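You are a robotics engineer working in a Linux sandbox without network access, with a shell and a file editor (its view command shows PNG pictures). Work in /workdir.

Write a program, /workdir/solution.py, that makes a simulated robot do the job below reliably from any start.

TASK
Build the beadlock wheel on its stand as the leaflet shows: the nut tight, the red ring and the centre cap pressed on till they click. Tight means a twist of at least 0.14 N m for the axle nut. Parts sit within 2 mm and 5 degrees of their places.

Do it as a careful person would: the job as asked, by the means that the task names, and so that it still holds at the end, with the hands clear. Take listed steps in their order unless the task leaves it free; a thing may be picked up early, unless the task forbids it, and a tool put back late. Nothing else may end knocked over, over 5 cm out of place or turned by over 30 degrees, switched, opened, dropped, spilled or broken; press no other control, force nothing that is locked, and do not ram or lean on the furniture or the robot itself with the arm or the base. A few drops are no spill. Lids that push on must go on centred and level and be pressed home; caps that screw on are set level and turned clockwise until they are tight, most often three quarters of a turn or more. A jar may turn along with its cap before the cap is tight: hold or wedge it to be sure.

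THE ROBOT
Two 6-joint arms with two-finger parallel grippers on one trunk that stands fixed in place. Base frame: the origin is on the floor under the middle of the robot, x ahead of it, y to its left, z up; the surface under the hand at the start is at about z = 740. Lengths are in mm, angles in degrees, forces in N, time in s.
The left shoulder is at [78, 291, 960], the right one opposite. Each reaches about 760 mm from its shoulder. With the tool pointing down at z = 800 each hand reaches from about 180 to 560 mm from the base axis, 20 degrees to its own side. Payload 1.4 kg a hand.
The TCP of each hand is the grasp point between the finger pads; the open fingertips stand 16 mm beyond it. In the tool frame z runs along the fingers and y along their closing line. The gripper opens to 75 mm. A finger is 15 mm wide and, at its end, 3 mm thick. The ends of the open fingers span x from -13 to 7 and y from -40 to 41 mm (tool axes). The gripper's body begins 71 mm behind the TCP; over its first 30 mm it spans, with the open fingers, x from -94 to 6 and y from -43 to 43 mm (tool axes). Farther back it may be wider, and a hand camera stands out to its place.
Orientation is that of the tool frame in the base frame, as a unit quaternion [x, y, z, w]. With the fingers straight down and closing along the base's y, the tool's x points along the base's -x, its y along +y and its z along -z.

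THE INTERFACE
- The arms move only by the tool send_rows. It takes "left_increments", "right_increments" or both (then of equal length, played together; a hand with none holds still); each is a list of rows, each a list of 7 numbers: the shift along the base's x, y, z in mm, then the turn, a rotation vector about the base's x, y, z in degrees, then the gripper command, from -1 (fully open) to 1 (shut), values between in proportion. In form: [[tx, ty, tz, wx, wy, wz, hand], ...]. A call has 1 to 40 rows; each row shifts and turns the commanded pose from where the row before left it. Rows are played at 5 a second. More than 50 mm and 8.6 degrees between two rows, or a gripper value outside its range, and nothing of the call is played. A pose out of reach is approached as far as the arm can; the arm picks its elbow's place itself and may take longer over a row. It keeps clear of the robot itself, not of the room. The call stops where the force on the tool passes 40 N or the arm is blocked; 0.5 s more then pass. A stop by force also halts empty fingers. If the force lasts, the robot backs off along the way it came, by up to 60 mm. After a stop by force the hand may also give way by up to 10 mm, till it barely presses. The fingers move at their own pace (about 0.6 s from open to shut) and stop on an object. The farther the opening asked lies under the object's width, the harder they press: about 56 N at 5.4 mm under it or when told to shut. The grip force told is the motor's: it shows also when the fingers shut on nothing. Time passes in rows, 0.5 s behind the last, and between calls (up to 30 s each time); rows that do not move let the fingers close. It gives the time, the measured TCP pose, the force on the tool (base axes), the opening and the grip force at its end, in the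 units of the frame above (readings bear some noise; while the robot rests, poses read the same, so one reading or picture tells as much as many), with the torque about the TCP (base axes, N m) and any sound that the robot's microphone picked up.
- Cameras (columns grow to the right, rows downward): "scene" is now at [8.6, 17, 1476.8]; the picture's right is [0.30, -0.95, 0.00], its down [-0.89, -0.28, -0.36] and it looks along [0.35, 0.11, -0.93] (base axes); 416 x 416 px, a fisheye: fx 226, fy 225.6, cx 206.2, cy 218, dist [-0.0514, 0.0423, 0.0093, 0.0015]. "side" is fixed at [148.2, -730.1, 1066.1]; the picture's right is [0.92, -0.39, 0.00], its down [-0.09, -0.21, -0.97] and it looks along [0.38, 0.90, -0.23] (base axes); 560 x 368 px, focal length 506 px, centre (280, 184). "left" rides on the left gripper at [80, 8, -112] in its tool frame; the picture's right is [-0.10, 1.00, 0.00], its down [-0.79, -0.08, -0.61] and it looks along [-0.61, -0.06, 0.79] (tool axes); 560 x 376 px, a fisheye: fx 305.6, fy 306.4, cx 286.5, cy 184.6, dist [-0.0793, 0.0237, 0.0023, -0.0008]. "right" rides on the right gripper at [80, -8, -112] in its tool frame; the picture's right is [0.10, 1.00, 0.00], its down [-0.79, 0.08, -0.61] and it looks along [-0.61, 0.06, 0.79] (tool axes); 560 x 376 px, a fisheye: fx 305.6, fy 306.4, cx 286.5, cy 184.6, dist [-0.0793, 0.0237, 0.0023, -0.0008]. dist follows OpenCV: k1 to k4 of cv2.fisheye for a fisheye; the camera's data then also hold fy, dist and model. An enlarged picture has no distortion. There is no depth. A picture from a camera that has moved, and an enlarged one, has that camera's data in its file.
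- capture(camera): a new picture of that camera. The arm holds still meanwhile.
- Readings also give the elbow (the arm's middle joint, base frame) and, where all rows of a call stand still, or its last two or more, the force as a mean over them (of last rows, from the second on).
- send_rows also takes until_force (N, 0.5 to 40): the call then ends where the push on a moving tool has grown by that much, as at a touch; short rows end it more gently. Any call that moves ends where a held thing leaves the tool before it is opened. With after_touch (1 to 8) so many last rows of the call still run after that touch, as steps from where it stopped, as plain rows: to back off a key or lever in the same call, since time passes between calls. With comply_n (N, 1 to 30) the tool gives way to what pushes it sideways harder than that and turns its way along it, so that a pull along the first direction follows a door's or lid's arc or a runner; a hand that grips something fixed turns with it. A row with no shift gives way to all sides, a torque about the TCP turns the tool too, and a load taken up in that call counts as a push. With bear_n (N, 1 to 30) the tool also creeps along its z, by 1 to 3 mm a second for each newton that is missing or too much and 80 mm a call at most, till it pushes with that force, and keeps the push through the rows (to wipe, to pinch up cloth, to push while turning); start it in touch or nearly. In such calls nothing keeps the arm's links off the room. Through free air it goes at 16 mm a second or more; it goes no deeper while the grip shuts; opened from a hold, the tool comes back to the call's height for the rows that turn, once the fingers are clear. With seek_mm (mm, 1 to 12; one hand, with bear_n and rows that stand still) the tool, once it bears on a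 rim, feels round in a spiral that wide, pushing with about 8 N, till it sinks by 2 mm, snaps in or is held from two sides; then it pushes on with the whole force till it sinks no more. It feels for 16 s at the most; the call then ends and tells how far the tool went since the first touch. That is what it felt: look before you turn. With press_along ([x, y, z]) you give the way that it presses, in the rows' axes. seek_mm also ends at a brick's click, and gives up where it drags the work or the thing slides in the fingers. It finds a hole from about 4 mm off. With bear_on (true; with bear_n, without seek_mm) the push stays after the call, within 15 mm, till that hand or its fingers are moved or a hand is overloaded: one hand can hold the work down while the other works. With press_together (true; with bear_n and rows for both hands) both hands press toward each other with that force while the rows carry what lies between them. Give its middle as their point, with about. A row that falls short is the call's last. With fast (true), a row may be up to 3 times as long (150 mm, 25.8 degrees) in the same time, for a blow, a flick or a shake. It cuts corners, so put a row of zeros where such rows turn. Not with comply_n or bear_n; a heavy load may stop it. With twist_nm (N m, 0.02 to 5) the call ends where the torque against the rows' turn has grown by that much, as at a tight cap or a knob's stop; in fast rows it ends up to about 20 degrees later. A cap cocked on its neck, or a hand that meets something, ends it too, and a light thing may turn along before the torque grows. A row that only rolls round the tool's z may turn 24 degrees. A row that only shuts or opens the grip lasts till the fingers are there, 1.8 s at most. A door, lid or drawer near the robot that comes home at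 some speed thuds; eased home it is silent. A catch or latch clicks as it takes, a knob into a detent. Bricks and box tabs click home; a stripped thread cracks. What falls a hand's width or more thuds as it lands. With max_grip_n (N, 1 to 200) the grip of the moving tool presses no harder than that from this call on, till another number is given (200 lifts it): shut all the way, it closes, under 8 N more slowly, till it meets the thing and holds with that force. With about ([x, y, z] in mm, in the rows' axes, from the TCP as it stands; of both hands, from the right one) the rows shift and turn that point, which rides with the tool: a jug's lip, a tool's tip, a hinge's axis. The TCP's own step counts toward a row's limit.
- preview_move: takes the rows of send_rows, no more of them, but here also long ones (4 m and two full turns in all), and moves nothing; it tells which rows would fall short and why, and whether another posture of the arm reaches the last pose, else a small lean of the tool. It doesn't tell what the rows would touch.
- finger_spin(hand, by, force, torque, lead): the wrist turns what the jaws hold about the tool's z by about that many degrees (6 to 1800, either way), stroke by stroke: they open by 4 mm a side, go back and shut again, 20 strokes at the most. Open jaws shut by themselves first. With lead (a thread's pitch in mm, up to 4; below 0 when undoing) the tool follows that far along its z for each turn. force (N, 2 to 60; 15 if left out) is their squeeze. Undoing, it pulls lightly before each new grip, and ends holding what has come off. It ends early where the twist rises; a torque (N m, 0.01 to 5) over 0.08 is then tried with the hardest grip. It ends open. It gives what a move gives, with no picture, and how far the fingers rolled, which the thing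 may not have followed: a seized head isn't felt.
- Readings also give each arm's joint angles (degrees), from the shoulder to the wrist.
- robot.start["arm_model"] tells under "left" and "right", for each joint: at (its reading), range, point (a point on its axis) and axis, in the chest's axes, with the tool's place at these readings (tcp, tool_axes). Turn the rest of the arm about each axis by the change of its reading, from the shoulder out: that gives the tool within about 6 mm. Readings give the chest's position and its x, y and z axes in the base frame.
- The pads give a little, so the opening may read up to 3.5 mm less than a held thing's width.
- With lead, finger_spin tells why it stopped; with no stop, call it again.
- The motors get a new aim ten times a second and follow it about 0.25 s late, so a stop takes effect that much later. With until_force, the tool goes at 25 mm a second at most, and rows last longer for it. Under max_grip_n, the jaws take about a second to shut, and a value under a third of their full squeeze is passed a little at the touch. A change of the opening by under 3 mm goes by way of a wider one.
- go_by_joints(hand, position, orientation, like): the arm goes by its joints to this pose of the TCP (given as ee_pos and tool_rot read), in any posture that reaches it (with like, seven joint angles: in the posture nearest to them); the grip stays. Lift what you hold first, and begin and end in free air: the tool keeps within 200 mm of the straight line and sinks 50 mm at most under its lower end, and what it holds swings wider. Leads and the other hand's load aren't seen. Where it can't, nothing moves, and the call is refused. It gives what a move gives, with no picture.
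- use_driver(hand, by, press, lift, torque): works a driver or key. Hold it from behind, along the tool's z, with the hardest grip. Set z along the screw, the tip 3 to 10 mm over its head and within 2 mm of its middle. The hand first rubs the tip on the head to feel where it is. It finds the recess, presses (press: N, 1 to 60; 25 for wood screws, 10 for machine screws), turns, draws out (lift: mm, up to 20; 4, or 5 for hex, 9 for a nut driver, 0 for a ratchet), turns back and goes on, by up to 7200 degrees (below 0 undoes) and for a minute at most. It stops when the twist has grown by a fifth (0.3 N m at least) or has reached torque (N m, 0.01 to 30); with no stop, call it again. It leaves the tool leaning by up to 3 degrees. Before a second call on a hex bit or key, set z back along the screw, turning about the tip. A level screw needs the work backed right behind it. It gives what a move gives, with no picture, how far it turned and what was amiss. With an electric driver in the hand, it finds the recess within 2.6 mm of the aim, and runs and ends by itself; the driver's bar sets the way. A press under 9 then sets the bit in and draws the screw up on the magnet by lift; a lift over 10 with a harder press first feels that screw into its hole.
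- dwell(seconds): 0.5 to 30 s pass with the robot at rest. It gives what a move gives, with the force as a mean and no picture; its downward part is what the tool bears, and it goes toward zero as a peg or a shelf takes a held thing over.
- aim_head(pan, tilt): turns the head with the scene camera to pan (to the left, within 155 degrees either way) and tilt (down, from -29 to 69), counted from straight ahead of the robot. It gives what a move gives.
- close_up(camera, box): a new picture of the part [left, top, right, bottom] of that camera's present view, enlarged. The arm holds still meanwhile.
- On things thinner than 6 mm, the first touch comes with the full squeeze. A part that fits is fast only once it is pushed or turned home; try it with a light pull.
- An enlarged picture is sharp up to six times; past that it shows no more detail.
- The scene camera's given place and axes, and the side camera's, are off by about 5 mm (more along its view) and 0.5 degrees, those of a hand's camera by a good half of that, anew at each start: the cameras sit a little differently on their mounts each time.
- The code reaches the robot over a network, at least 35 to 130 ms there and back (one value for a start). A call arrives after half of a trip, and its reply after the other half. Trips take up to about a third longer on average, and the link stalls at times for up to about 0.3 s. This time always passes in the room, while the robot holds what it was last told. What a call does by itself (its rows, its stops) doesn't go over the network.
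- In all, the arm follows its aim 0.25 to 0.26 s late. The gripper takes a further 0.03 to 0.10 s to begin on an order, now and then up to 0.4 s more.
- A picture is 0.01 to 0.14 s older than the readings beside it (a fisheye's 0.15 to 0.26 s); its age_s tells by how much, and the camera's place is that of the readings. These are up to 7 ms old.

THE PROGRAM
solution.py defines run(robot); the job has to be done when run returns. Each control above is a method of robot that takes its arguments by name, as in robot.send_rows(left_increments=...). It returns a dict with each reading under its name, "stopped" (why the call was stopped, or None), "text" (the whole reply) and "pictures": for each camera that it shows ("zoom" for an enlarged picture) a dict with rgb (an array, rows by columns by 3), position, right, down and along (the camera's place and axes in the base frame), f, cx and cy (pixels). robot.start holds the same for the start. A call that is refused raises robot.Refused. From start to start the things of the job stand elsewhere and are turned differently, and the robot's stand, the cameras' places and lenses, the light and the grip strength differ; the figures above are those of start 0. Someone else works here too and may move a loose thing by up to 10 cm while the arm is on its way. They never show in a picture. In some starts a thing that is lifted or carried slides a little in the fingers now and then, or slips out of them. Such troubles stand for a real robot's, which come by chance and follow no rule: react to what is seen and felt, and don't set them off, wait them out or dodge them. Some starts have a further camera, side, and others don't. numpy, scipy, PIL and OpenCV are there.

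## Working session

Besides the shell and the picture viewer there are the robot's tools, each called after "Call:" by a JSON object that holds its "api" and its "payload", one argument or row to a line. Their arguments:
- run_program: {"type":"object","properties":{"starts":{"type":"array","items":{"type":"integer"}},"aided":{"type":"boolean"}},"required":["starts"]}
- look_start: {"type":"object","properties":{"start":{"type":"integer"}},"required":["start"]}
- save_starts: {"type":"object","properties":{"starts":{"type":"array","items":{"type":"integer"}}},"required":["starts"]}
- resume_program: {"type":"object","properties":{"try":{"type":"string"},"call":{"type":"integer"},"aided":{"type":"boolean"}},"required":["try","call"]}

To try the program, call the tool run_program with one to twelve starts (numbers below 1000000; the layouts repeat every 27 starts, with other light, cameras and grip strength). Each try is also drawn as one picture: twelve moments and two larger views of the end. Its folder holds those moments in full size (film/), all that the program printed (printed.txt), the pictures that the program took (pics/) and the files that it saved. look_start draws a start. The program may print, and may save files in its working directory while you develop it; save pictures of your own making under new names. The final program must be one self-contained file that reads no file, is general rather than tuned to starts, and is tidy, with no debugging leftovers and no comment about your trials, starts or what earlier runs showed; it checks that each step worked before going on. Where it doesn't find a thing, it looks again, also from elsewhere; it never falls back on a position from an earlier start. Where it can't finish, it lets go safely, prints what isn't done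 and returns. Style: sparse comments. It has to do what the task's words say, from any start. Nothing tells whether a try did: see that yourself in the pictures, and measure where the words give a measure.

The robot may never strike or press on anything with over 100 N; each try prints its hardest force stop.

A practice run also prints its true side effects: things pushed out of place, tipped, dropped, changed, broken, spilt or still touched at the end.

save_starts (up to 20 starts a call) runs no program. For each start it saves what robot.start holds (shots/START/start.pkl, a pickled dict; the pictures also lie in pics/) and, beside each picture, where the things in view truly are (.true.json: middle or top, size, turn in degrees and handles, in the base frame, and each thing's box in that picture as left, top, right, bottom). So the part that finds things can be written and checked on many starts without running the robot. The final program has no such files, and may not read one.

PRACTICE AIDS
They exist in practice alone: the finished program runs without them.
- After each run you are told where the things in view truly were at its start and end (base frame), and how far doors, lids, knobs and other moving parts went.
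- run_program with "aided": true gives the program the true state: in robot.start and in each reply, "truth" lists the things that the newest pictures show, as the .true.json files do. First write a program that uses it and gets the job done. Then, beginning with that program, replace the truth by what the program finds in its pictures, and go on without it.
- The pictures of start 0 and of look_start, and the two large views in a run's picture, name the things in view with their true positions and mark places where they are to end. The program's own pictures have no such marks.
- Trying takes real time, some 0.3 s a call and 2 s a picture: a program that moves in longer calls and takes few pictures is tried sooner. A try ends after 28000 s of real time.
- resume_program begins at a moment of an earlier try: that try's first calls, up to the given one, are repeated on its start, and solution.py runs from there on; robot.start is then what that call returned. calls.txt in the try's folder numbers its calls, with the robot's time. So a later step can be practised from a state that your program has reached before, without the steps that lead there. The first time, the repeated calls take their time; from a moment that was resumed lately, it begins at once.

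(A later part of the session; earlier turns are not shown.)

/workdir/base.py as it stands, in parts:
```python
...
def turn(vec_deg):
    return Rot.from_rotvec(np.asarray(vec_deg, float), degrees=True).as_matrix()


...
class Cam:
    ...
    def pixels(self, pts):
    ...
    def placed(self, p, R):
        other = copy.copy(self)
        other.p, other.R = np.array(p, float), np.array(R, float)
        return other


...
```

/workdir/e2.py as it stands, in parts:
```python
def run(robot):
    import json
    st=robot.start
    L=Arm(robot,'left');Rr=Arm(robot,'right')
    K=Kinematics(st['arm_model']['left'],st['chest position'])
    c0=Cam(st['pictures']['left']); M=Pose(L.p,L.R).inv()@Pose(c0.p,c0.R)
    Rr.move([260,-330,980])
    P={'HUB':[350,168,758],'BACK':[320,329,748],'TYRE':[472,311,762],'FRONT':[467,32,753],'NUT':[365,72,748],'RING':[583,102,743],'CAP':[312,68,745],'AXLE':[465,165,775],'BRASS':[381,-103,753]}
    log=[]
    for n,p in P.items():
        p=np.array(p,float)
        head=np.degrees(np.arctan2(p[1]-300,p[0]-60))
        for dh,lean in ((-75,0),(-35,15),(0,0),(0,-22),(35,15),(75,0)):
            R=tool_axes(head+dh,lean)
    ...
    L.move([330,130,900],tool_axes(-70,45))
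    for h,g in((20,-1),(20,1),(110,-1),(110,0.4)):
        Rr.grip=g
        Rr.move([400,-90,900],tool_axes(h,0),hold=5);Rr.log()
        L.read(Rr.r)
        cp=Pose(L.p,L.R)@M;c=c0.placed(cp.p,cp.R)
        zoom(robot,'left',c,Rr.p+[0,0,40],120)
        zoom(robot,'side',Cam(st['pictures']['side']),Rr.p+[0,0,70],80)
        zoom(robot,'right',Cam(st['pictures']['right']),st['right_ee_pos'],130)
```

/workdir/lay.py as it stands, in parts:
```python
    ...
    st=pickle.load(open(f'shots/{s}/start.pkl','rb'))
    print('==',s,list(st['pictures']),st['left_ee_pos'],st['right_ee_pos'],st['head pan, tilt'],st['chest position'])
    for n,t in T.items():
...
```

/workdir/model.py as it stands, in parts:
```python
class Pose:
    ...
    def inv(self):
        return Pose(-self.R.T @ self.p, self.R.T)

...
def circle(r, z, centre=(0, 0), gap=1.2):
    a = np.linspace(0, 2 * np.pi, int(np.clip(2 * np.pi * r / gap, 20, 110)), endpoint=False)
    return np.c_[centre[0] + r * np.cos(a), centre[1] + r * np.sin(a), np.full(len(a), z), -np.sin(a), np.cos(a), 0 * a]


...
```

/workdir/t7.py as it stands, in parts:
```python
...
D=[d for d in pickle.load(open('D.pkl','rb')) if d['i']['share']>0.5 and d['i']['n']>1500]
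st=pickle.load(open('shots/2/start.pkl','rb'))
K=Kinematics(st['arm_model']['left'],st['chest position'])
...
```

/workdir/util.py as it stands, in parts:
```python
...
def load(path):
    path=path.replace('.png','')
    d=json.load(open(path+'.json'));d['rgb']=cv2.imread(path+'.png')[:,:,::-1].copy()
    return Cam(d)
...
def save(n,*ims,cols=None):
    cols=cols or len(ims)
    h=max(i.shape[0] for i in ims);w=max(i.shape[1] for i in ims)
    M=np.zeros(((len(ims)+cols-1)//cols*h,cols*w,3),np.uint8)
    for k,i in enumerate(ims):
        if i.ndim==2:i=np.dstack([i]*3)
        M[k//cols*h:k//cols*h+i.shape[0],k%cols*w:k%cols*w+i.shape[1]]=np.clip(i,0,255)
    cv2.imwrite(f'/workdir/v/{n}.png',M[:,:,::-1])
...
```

```bash
cd /workdir; cat > t8.py <<'E'
from util import *
for r in sorted(glob.glob('runs/00[78]*')):
    log=json.load(open(r+'/log.json'))
    X=np.array([l[0] for l in log])
    for k in(1,3):
        Q=np.array([l[k] for l in log])
        if k==1 and r.endswith('t2'):
            for x,q in zip(X[:20],Q): print(x[0],q,x-q)
        dq=np.diff(Q,axis=0);lag=(X-Q)[1:]
        print(r,k)
        for sg in(1,-1):
          for lo,hi in((.05,.3),(.3,9)):
            m=(dq*sg>lo)&(dq*sg<hi)
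            print(sg,lo,np.array([lag[m[:,j],j].mean() for j in range(6)]),np.array([lag[m[:,j],j].std() for j in range(6)]),m.sum(0))
        m=np.abs(dq)<.04
        print('still',np.array([lag[m[:,j],j].max() for j in range(6)]),np.array([lag[m[:,j],j].min() for j in range(6)]))
E
python3 t8.py
```

```text
0.5 [-0.03 -0.79  0.9   0.99 -0.08  0.5 ] [ 0.53  1.29 -0.4  -0.49  0.58  0.  ]
1.0 [0.59 0.03 0.9  0.96 0.59 0.55] [0.41 0.97 0.1  0.04 0.41 0.45]
1.25 [0.85 0.08 0.86 0.99 0.81 0.91] [0.4  1.17 0.39 0.26 0.44 0.34]
1.5 [1.11 0.36 0.96 0.97 0.9  0.93] [0.39 1.14 0.54 0.53 0.6  0.57]
1.6 [1.28 0.63 0.85 1.07 1.15 1.17] [0.32 0.97 0.75 0.53 0.45 0.43]
1.7 [1.32 0.49 1.34 0.87 1.27 1.33] [0.38 1.21 0.36 0.83 0.43 0.37]
1.8 [1.43 0.61 1.26 1.09 1.36 1.32] [0.37 1.19 0.54 0.71 0.44 0.48]
2.0 [1.45 0.72 1.7  1.1  1.29 1.6 ] [0.55 1.28 0.3  0.9  0.71 0.4 ]
1.0 [1.12 0.76 1.55 1.21 1.23 1.51] [-0.12  0.24 -0.55 -0.21 -0.23 -0.51]
0.6 [1.03 0.68 1.64 1.09 1.19 1.19] [-0.43 -0.08 -1.04 -0.49 -0.59 -0.59]
0.3 [0.62 0.83 1.37 1.27 0.83 0.83] [-0.32 -0.53 -1.07 -0.97 -0.53 -0.53]
0.0 [0.49 0.73 0.73 1.19 0.82 0.69] [-0.49 -0.73 -0.73 -1.19 -0.82 -0.69]
-0.2 [0.2  0.74 0.7  0.93 0.53 0.3 ] [-0.4  -0.94 -0.9  -1.13 -0.73 -0.5 ]
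-0.4 [0.01 0.66 0.12 0.51 0.3  0.13] [-0.41 -1.06 -0.52 -0.91 -0.7  -0.53]
-0.6 [-0.1   0.64  0.06  0.59  0.26  0.02] [-0.5  -1.24 -0.66 -1.19 -0.86 -0.62]
-0.7 [-0.45  0.65 -0.03  0.35 -0.26 -0.26] [-0.25 -1.35 -0.67 -1.05 -0.44 -0.44]
-0.8 [-0.47  0.66 -0.1   0.41 -0.27 -0.28] [-0.33 -1.46 -0.7  -1.21 -0.53 -0.52]
-1.5 [-1.14  0.09 -0.66 -0.37 -0.81 -1.01] [-0.36 -1.59 -0.84 -1.13 -0.69 -0.49]
-1.5 [-1.15  0.07 -0.69 -0.44 -0.8  -1.03] [-0.35 -1.57 -0.81 -1.06 -0.7  -0.47]
1.5 [1.1  0.35 0.83 0.87 0.77 0.57] [0.4  1.15 0.67 0.63 0.73 0.93]
runs/007_start2 1
1 0.05 [ 0.23  0.8   0.11 -0.26  0.24  0.26] [0.2  0.53 0.62 0.69 0.39 0.3 ] [ 6 17  8 13 11 10]
1 0.3 [0.47 1.01 0.6  0.73 0.54 0.68] [0.1  0.04 0.22 0.1  0.15 0.25] [12  2  9  2  5  4]
-1 0.05 [-0.37 -0.02 -0.37 -0.48 -0.34 -0.36] [0.12 0.75 0.64 0.62 0.44 0.35] [ 7 11 11 19 17 12]
-1 0.3 [-0.33 -1.59 -0.91 -0.97 -0.61 -0.58] [0.11 0.   0.24 0.15 0.11 0.08] [14  1  9  4  7  6]
still [0.55 1.14 0.67 0.9  0.19 0.57] [-0.35 -1.57 -0.97 -0.94 -0.86 -0.52]
runs/007_start2 3
1 0.05 [0.27 0.31 0.26 0.01 0.42 0.31] [0.18 0.76 0.37 0.51 0.42 0.29] [10 11 11 12 12  9]
1 0.3 [0.39 0.98 0.75 0.35 0.74 0.61] [0.1  0.12 0.22 0.08 0.12 0.23] [11  7  7  6  4  5]
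-1 0.05 [-0.11 -0.51 -0.25 -0.52 -0.38 -0.2 ] [0.1  0.72 0.64 0.37 0.25 0.27] [ 5 10  9 15 15 14]
-1 0.3 [-0.17 -1.52 -0.95 -0.56 -0.63 -0.33] [0.1  0.   0.24 0.21 0.13 0.17] [16  1  8 11  8  6]
still [0.33 1.18 0.85 0.59 0.69 0.62] [-0.31 -1.5  -1.05 -0.68 -0.53 -0.33]
runs/007_start24 1
1 0.05 [ 0.24  0.8   0.14 -0.23  0.35  0.19] [0.18 0.78 0.53 0.66 0.4  0.37] [ 9 15 11 13 11 15]
1 0.3 [0.34 1.07 0.78 0.46 0.67 0.74] [0.09 0.16 0.24 0.19 0.11 0.12] [12  3  7  4  5  2]
-1 0.05 [-0.26  0.16 -0.32 -0.46 -0.38 -0.04] [0.11 0.74 0.74 0.52 0.15 0.43] [ 9  9  8 15 15 11]
-1 0.3 [-0.26 -1.75 -0.69 -0.88 -0.5  -0.44] [0.12 0.   0.3  0.23 0.08 0.07] [14  1 10  8  7  7]
still [0.47 1.23 0.66 0.64 0.68 0.46] [-0.39 -1.4  -1.23 -0.95 -0.49 -0.53]
runs/007_start24 3
1 0.05 [0.36 0.63 0.03 0.35 0.32 0.26] [0.21 0.65 0.64 0.5  0.38 0.2 ] [10 12 12 14 13 14]
1 0.3 [0.54 1.03 0.5  0.55 0.61 0.4 ] [0.14 0.07 0.18 0.08 0.14 0.13] [9 5 9 2 4 3]
-1 0.05 [-0.35 -0.53 -0.14 -0.35 -0.39 -0.46] [0.16 0.74 0.44 0.31 0.36 0.38] [13 11  6 20 17 18]
-1 0.3 [-0.32 -1.53 -0.84 -0.63 -0.59 -0.58] [0.11 0.   0.21 0.13 0.1  0.09] [11  1 11  6  8  7]
still [0.54 0.83 0.79 0.99 0.42 0.41] [-0.62 -1.5  -0.94 -0.64 -0.78 -0.38]
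```

```bash
cd /workdir; cat > t9.py <<'E'
from util import *
import pickle
st=pickle.load(open('shots/2/start.pkl','rb'))
T=Pose(st['left_ee_pos'],Rot.from_quat(st['left_tool_rot']).as_matrix());c0=Cam(st['pictures']['left'])
M=T.inv()@Pose(c0.p,c0.R);print(M.p,M.R)
T=Pose(st['right_ee_pos'],Rot.from_quat(st['right_tool_rot']).as_matrix());c0=Cam(st['pictures']['right'])
Mr=T.inv()@Pose(c0.p,c0.R);print(Mr.p,Mr.R)
Mt=Pose(M.p+[3.3,-.4,-.1],turn([-.33,.3,-.04])@M.R)
def view(c,plane,val,a0,a1,z0,z1,k=7):
    a=np.arange(a0*k,a1*k)/k;z=np.arange(z1*k,z0*k,-1)/k
    P=np.stack(np.broadcast_arrays(a[None],val,z[:,None]) if plane=='y' else np.broadcast_arrays(val,a[None],z[:,None]),-1)
    uv=c.pixels(P).astype(np.float32);im=cv2.remap(c.rgb,uv[...,0],uv[...,1],cv2.INTER_CUBIC)
    im=(255*(im/255.)**.5).astype(np.uint8)
    for x in range(a0,a1,5):
        for zz in range(z0,z1,5): cv2.circle(im,((x-a0)*k,(z1-zz)*k),1,(0,255,0) if x and zz else (255,0,0),-1)
    for x in range(a0,a1,10):cv2.putText(im,str(x),((x-a0)*k,12),0,.4,(255,255,0))
    for zz in range(z0,z1,10):cv2.putText(im,str(zz),(0,(z1-zz)*k),0,.4,(255,255,0))
    return im
c=load('runs/005_start2/pics/084_zoom').placed(Mt.p,Mt.R)
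f=load('runs/005_start2/pics/083_left').placed(Mt.p,Mt.R)
save('a',np.hstack([view(f,'y',37.5,-90,20,-70,25,5),view(c,'y',37.5,-40,20,-40,25)[:475].repeat(1,0) if 0 else np.pad(view(c,'y',37.5,-40,20,-40,25),((0,20),(0,0),(0,0))),view(f,'x',5.5,20,70,-70,25,5),np.pad(view(c,'x',5.5,30,60,-40,25),((0,20),(0,0),(0,0)))]))
E
python3 t9.py
```

```text
[  79.9     7.35 -111.37] [[-0.1  -0.79 -0.61]
 [ 1.   -0.08 -0.06]
 [-0.   -0.61  0.79]]
[  79.55   -7.29 -111.51] [[ 0.1  -0.79 -0.61]
 [ 1.    0.08  0.06]
 [-0.   -0.61  0.79]]
```

View /workdir/v/a.png

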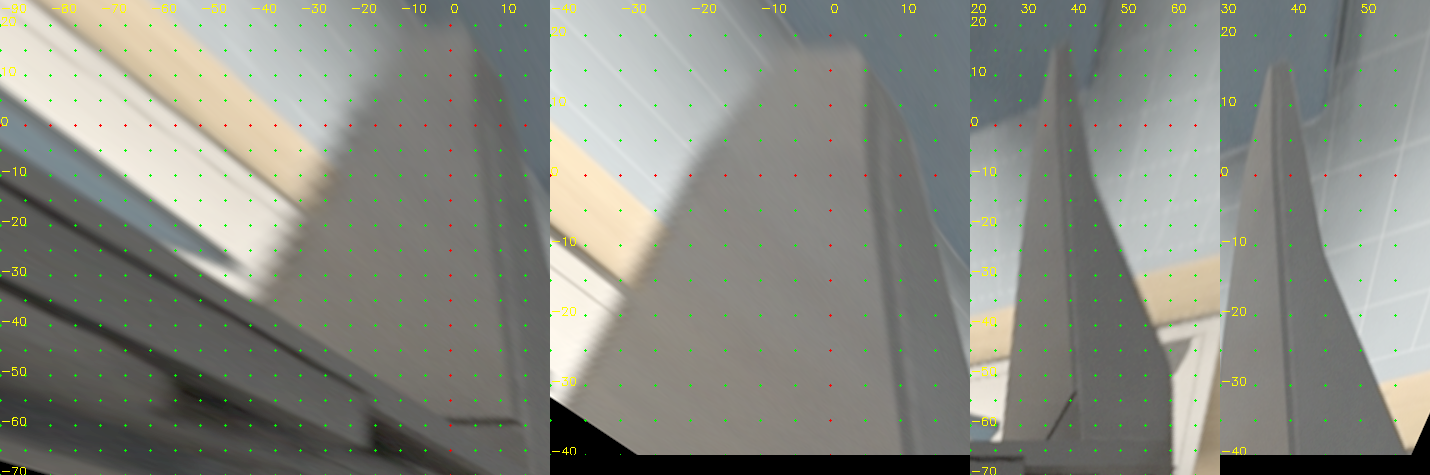

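```bash
cd /workdir && ls && cat base.py && cat grid.py && cat dev0.py
```

```text
D.pkl
base.py
dev0.py
e1.py
e2.py
e3.py
grid.py
lay.py
lay2.py
model.py
mont.py
parts.py
pics
runs
shots
solution.py
start0
t1.py
t2.py
t3.py
t4.py
t5.py
t6.py
t7.py
t8.py
t9.py
util.py
v
import copy
import itertools

import numpy as np
import cv2
from scipy.spatial.transform import Rotation as Rot

UP = np.array([0.0, 0.0, 1.0])


def unit(v):
    return np.asarray(v, float) / np.linalg.norm(v)


def turn(vec_deg):
    return Rot.from_rotvec(np.asarray(vec_deg, float), degrees=True).as_matrix()


def turn_of(matrix):
    return Rot.from_matrix(matrix).as_rotvec(degrees=True)


def tool_axes(heading, lean):
    """Fingers down, leaning out by `lean` toward `heading`, closing across it."""
    return turn([0, 0, heading]) @ turn([0, -lean, 0]) @ np.diag([-1.0, 1.0, -1.0])


class Cam:
    def __init__(self, pic):
        self.rgb = pic.get("rgb")
        self.p = np.array(pic["position"], float)
        u, _, vt = np.linalg.svd(np.array([pic["right"], pic["down"], pic["along"]], float).T)
        self.R = u @ vt
        self.f = np.array([pic["f"], pic.get("fy", pic["f"])], float)
        self.c = np.array([pic["cx"], pic["cy"]], float)
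        self.k = np.array(pic["dist"], float) if pic.get("model") == "fisheye" else None

    def pixels(self, pts):
        v = (np.asarray(pts, float) - self.p) @ self.R
        if self.k is None:
            return v[..., :2] / v[..., 2:] * self.f + self.c
        r = np.hypot(v[..., 0], v[..., 1]) + 1e-9
        t = np.arctan2(r, v[..., 2])
        t = t * (1 + sum(k * t ** (2 * i + 2) for i, k in enumerate(self.k)))
        return v[..., :2] * (t / r)[..., None] * self.f + self.c

    def rays(self, uv):
        m = (np.asarray(uv, float) - self.c) / self.f
        if self.k is None:
            v = np.concatenate([m, np.ones_like(m[..., :1])], -1)
        else:
            ts = np.linspace(0, 1.4, 300)
            r = np.linalg.norm(m, axis=-1, keepdims=True) + 1e-9
            t = np.interp(r, ts * (1 + sum(k * ts ** (2 * i + 2) for i, k in enumerate(self.k))), ts)
            v = np.concatenate([m / r * np.sin(t), np.cos(t)], -1)
        return v / np.linalg.norm(v, axis=-1, keepdims=True) @ self.R.T

    def on_plane(self, uv, z):
        d = self.rays(uv)
        return self.p + d * ((z - self.p[2]) / np.minimum(d[..., 2:], -1e-3))

    def placed(self, p, R):
        other = copy.copy(self)
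        other.p, other.R = np.array(p, float), np.array(R, float)
        return other


class Kinematics:
    def __init__(self, model, chest):
        keep = [0, 1, 3, 4, 5, 6]
        self.q0 = np.array(model["at"], float)[keep]
        self.lim = np.array(model["range"], float)[keep]
        self.pts = np.array(model["point"], float)[keep] + chest
        self.axes = np.array([unit(a) for a in np.array(model["axis"], float)[keep]])
        self.tcp = np.array(model["tcp"], float) + chest
        u, _, vt = np.linalg.svd(np.array(model["tool_axes"], float).T)
        self.R0 = u @ vt

    def forward(self, q):
        R, t = np.eye(3), np.zeros(3)
        pts, axes = [], []
        for a, p, d in zip(self.axes, self.pts, np.radians(q - self.q0)):
            pts.append(R @ p + t)
            axes.append(R @ a)
            S = cv2.Rodrigues(a * d)[0]
            t = R @ (p - S @ p) + t
            R = R @ S
        return R @ self.tcp + t, R @ self.R0, np.array(pts), np.array(axes)

    def inverse(self, p, R, q=None):
        q = self.q0.copy() if q is None else np.array(q, float)
        for _ in range(60):
            pn, Rn, pts, axes = self.forward(q)
            e = np.r_[p - pn, 200 * cv2.Rodrigues(R @ Rn.T)[0].ravel()]
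            if np.linalg.norm(e) < 0.02:
                return q
            J = np.c_[np.cross(axes, pn - pts), 200 * axes].T
            dq = np.degrees(np.linalg.solve(J.T @ J + 30 * np.eye(6), J.T @ e))
            q = q + dq * min(1, 20 / np.abs(dq).max())
            q = np.clip(q, self.lim[:, 0], self.lim[:, 1])
            q[2] = max(q[2], 16)
        return None


PITCH = 20.0


def ridge_points(cam, sigma=1.0):
    """Sub-pixel points of thin pale lines on a greyish ground: their rays and the normals of their planes of sight."""
    rgb = cam.rgb.astype(np.float32)
    g = cv2.GaussianBlur(np.log(rgb.mean(2) + 12), (0, 0), sigma)
    gy, gx = np.gradient(g)
    gxy, gxx = np.gradient(gx)
    gyy = np.gradient(gy, axis=0)
    half = np.hypot((gxx - gyy) / 2, gxy)
    low, high = (gxx + gyy) / 2 - half, (gxx + gyy) / 2 + half
    soft = cv2.GaussianBlur(g, (0, 0), 1.5)
    sy, sx = np.gradient(soft)
    sxy, sxx = np.gradient(sx)
    syy = np.gradient(sy, axis=0)
    a, b = cv2.GaussianBlur((sxx - syy) * half, (0, 0), 2), cv2.GaussianBlur(2 * sxy * half, (0, 0), 2)
    ang = 0.5 * np.arctan2(b, a) + np.pi / 2
    nx, ny = np.cos(ang), np.sin(ang)
    t = -(gx * nx + gy * ny) / np.minimum(low, -1e-6)
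    ground = cv2.medianBlur(cam.rgb, 9).astype(np.float32) + 1
    spread = cv2.morphologyEx(np.log(ground.mean(2) + 12), cv2.MORPH_GRADIENT, np.ones((9, 9), np.uint8))
    ok = (np.abs(t) < 0.55) & (low < -0.0035) & (np.abs(high) < -0.6 * low) & (spread < 0.3)
    ok &= (ground[..., 2] > 0.85 * ground[..., 0]) & (ground[..., 2] < 1.6 * ground[..., 0]) & (ground.mean(2) > 22)
    ok[:4] = ok[-4:] = ok[:, :4] = ok[:, -4:] = False
    n, labels, stats, _ = cv2.connectedComponentsWithStats(ok.astype(np.uint8))
    ok &= (np.maximum(stats[:, 2], stats[:, 3]) >= 7)[labels]
    v, u = np.nonzero(ok)
    uv = np.c_[u + t[ok] * nx[ok], v + t[ok] * ny[ok]]
    along = np.c_[-ny[ok], nx[ok]]
    rays = cam.rays(uv) @ cam.R
    normals = np.cross(rays, cam.rays(uv + along) @ cam.R)
    return rays, normals / np.linalg.norm(normals, axis=1, keepdims=True), uv


def grid_pose(cams, p, R, heading, origin, z, loose=8.0):
    """The camera's place and axes by the mat's grid, nearest to (p, R); the place is good up to whole squares."""
    parts = [ridge_points(c) for c in cams]
    rays, normals = (np.concatenate([x[i] for x in parts]) for i in (0, 1))
    focal = np.concatenate([np.full(len(x[0]), c.f[0]) for x, c in zip(parts, cams)])
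    M = turn([0, 0, heading])
    R = M.T @ R
    p = M.T @ (p - np.r_[origin, z])
    keep = (rays @ R.T)[:, 2] < -0.25
    rays, normals, focal = rays[keep], normals[keep], focal[keep]
    if len(rays) < 200:
        return None
    for width in np.radians([loose, loose, 6, 5, 4, 3, 3, 2.5, 2.5, 2, 2, 2]):
        n, d = normals @ R.T, rays @ R.T
        off = np.abs(n[:, :2]) / np.sqrt(1 - d[:, :2] ** 2 + 1e-6)
        axis = off.argmin(1)
        w = np.exp(-0.5 * (off.min(1) / width) ** 2)
        e = np.eye(3)[axis]
        J = np.cross(n, e)
        step = np.linalg.solve((J.T * w) @ J + 2 * np.eye(3), -(J.T * w) @ (n * e).sum(1))
        R = turn(np.degrees(step)) @ R
    keep = off.min(1) < np.radians(9)
    rays, focal, across = rays[keep], focal[keep], 1 - axis[keep]
    idx = np.arange(len(rays))
    if min((across == 0).sum(), (across == 1).sum()) < 60:
        return None
    best = (-1,)
    pick = idx[:: max(1, len(idx) // 1200)]
    heights = p[2] + np.arange(-16, 16.1, 0.8)
    for tilt in itertools.product((-1.2, -0.6, 0, 0.6, 1.2), (-1.2, -0.6, 0, 0.6, 1.2), (-0.6, 0, 0.6)):
        d = rays[pick] @ (turn(tilt) @ R).T
        s = d[np.arange(len(pick)), across[pick]] / -d[:, 2]
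        waves = np.exp(2j * np.pi / PITCH * np.outer(heights, s).astype(np.float32))
        sums = np.stack([waves[:, across[pick] == k].sum(1) for k in (0, 1)], 1)
        i = np.abs(sums).sum(1).argmax()
        if np.abs(sums[i]).sum() > best[0]:
            best = (np.abs(sums[i]).sum(), tilt, heights[i], -np.angle(sums[i]) / (2 * np.pi) * PITCH)
    R = turn(best[1]) @ R
    p = np.r_[p[:2] + (best[3] - p[:2] + PITCH / 2) % PITCH - PITCH / 2, best[2]]
    e = np.eye(3)[across]
    for width in (5, 4, 3, 2, 1.5, 1.2, 1, 0.8, 0.7, 0.6, 0.6):
        d = rays @ R.T
        reach = p[2] / -d[:, 2]
        s = p[across] + reach * d[idx, across]
        res = (s + PITCH / 2) % PITCH - PITCH / 2
        slope = e - np.outer(d[idx, across] / d[:, 2], UP)
        size = reach * np.linalg.norm(slope, axis=1) / focal
        J = np.c_[slope, np.cross(d, slope) * reach[:, None]] / size[:, None]
        res = res / size
        w = np.exp(-0.5 * (res / width) ** 2) * (size < 2.5)
        H = (J.T * w) @ J + 1e-3 * np.eye(6)
        step = np.linalg.solve(H, -(J.T * w) @ res)
        p, R = p + step[:3], turn(np.degrees(step[3:])) @ R
    good = (np.abs(res) < 0.8) & (size < 2.5)
    doubt = np.sqrt(np.diag(np.linalg.inv(H)))
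    info = dict(n=int(good.sum()), share=float(good.sum() / max(1, (size < 2.5).sum())), mm=doubt[:3].max(), deg=np.degrees(doubt[3:].max()))
    return M @ p + np.r_[origin, z], M @ R, info

class Arm:
    def __init__(self, robot, side):
        self.robot, self.side = robot, side
        self.r = robot.start
        self.read(robot.start)
        self.cp, self.cR = self.p.copy(), self.R.copy()
        self.grip = -1.0 if self.gap>70 else 1.0
    def read(self, r):
        self.r=r; s=self.side
        self.p=np.array(r[s+'_ee_pos']); self.R=Rot.from_quat(r[s+'_tool_rot']).as_matrix()
        self.F=np.array(r[s+'_contact_force']); self.T=np.array(r[s+'_torque']); self.gap=r[s+'_finger_gap']
        self.q=np.array(r[s+'_joint angles'])[[0,1,3,4,5,6]]
    def rows(self, rows, **kw):
        r=self.robot.send_rows(**{self.side+'_increments':[[float(x) for x in w] for w in rows]},**kw)
        self.read(r)
        for w in rows:
            self.cp=self.cp+np.array(w[:3]); self.cR=turn(w[3:6])@self.cR
        return r
    def move(self,p=None,R=None,step=30,hold=1,**kw):
        d=np.zeros(3) if p is None else np.array(p,float)-self.cp
        w=np.zeros(3) if R is None else turn_of(R@self.cR.T)
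        n=int(max(1,np.ceil(np.linalg.norm(d)/step),np.ceil(np.linalg.norm(w)/6)))
        return self.rows([[*(d/n),*(w/n),self.grip]]*n+[[0]*6+[self.grip]]*hold,**kw)
    def log(self,tag=''):
        print(tag,'t',self.r['time'],'p',self.p,'err',np.round(self.p-self.cp,1),np.round(turn_of(self.R@self.cR.T),1),'F',self.F,'T',self.T,'gap',self.gap,'q',self.q,self.r['stopped'], [ (k,v) for k,v in self.r.items() if 'reach' in k or 'sound' in k])

def zoom(robot,name,cam,pt,half):
    u,v=cam.pixels(pt)
    H,W=cam.rgb.shape[:2]
    u=np.clip(u,half,W-half);v=np.clip(v,half,H-half)
    return robot.close_up(camera=name,box=[int(u-half),int(v-half),int(u+half),int(v+half)])
```

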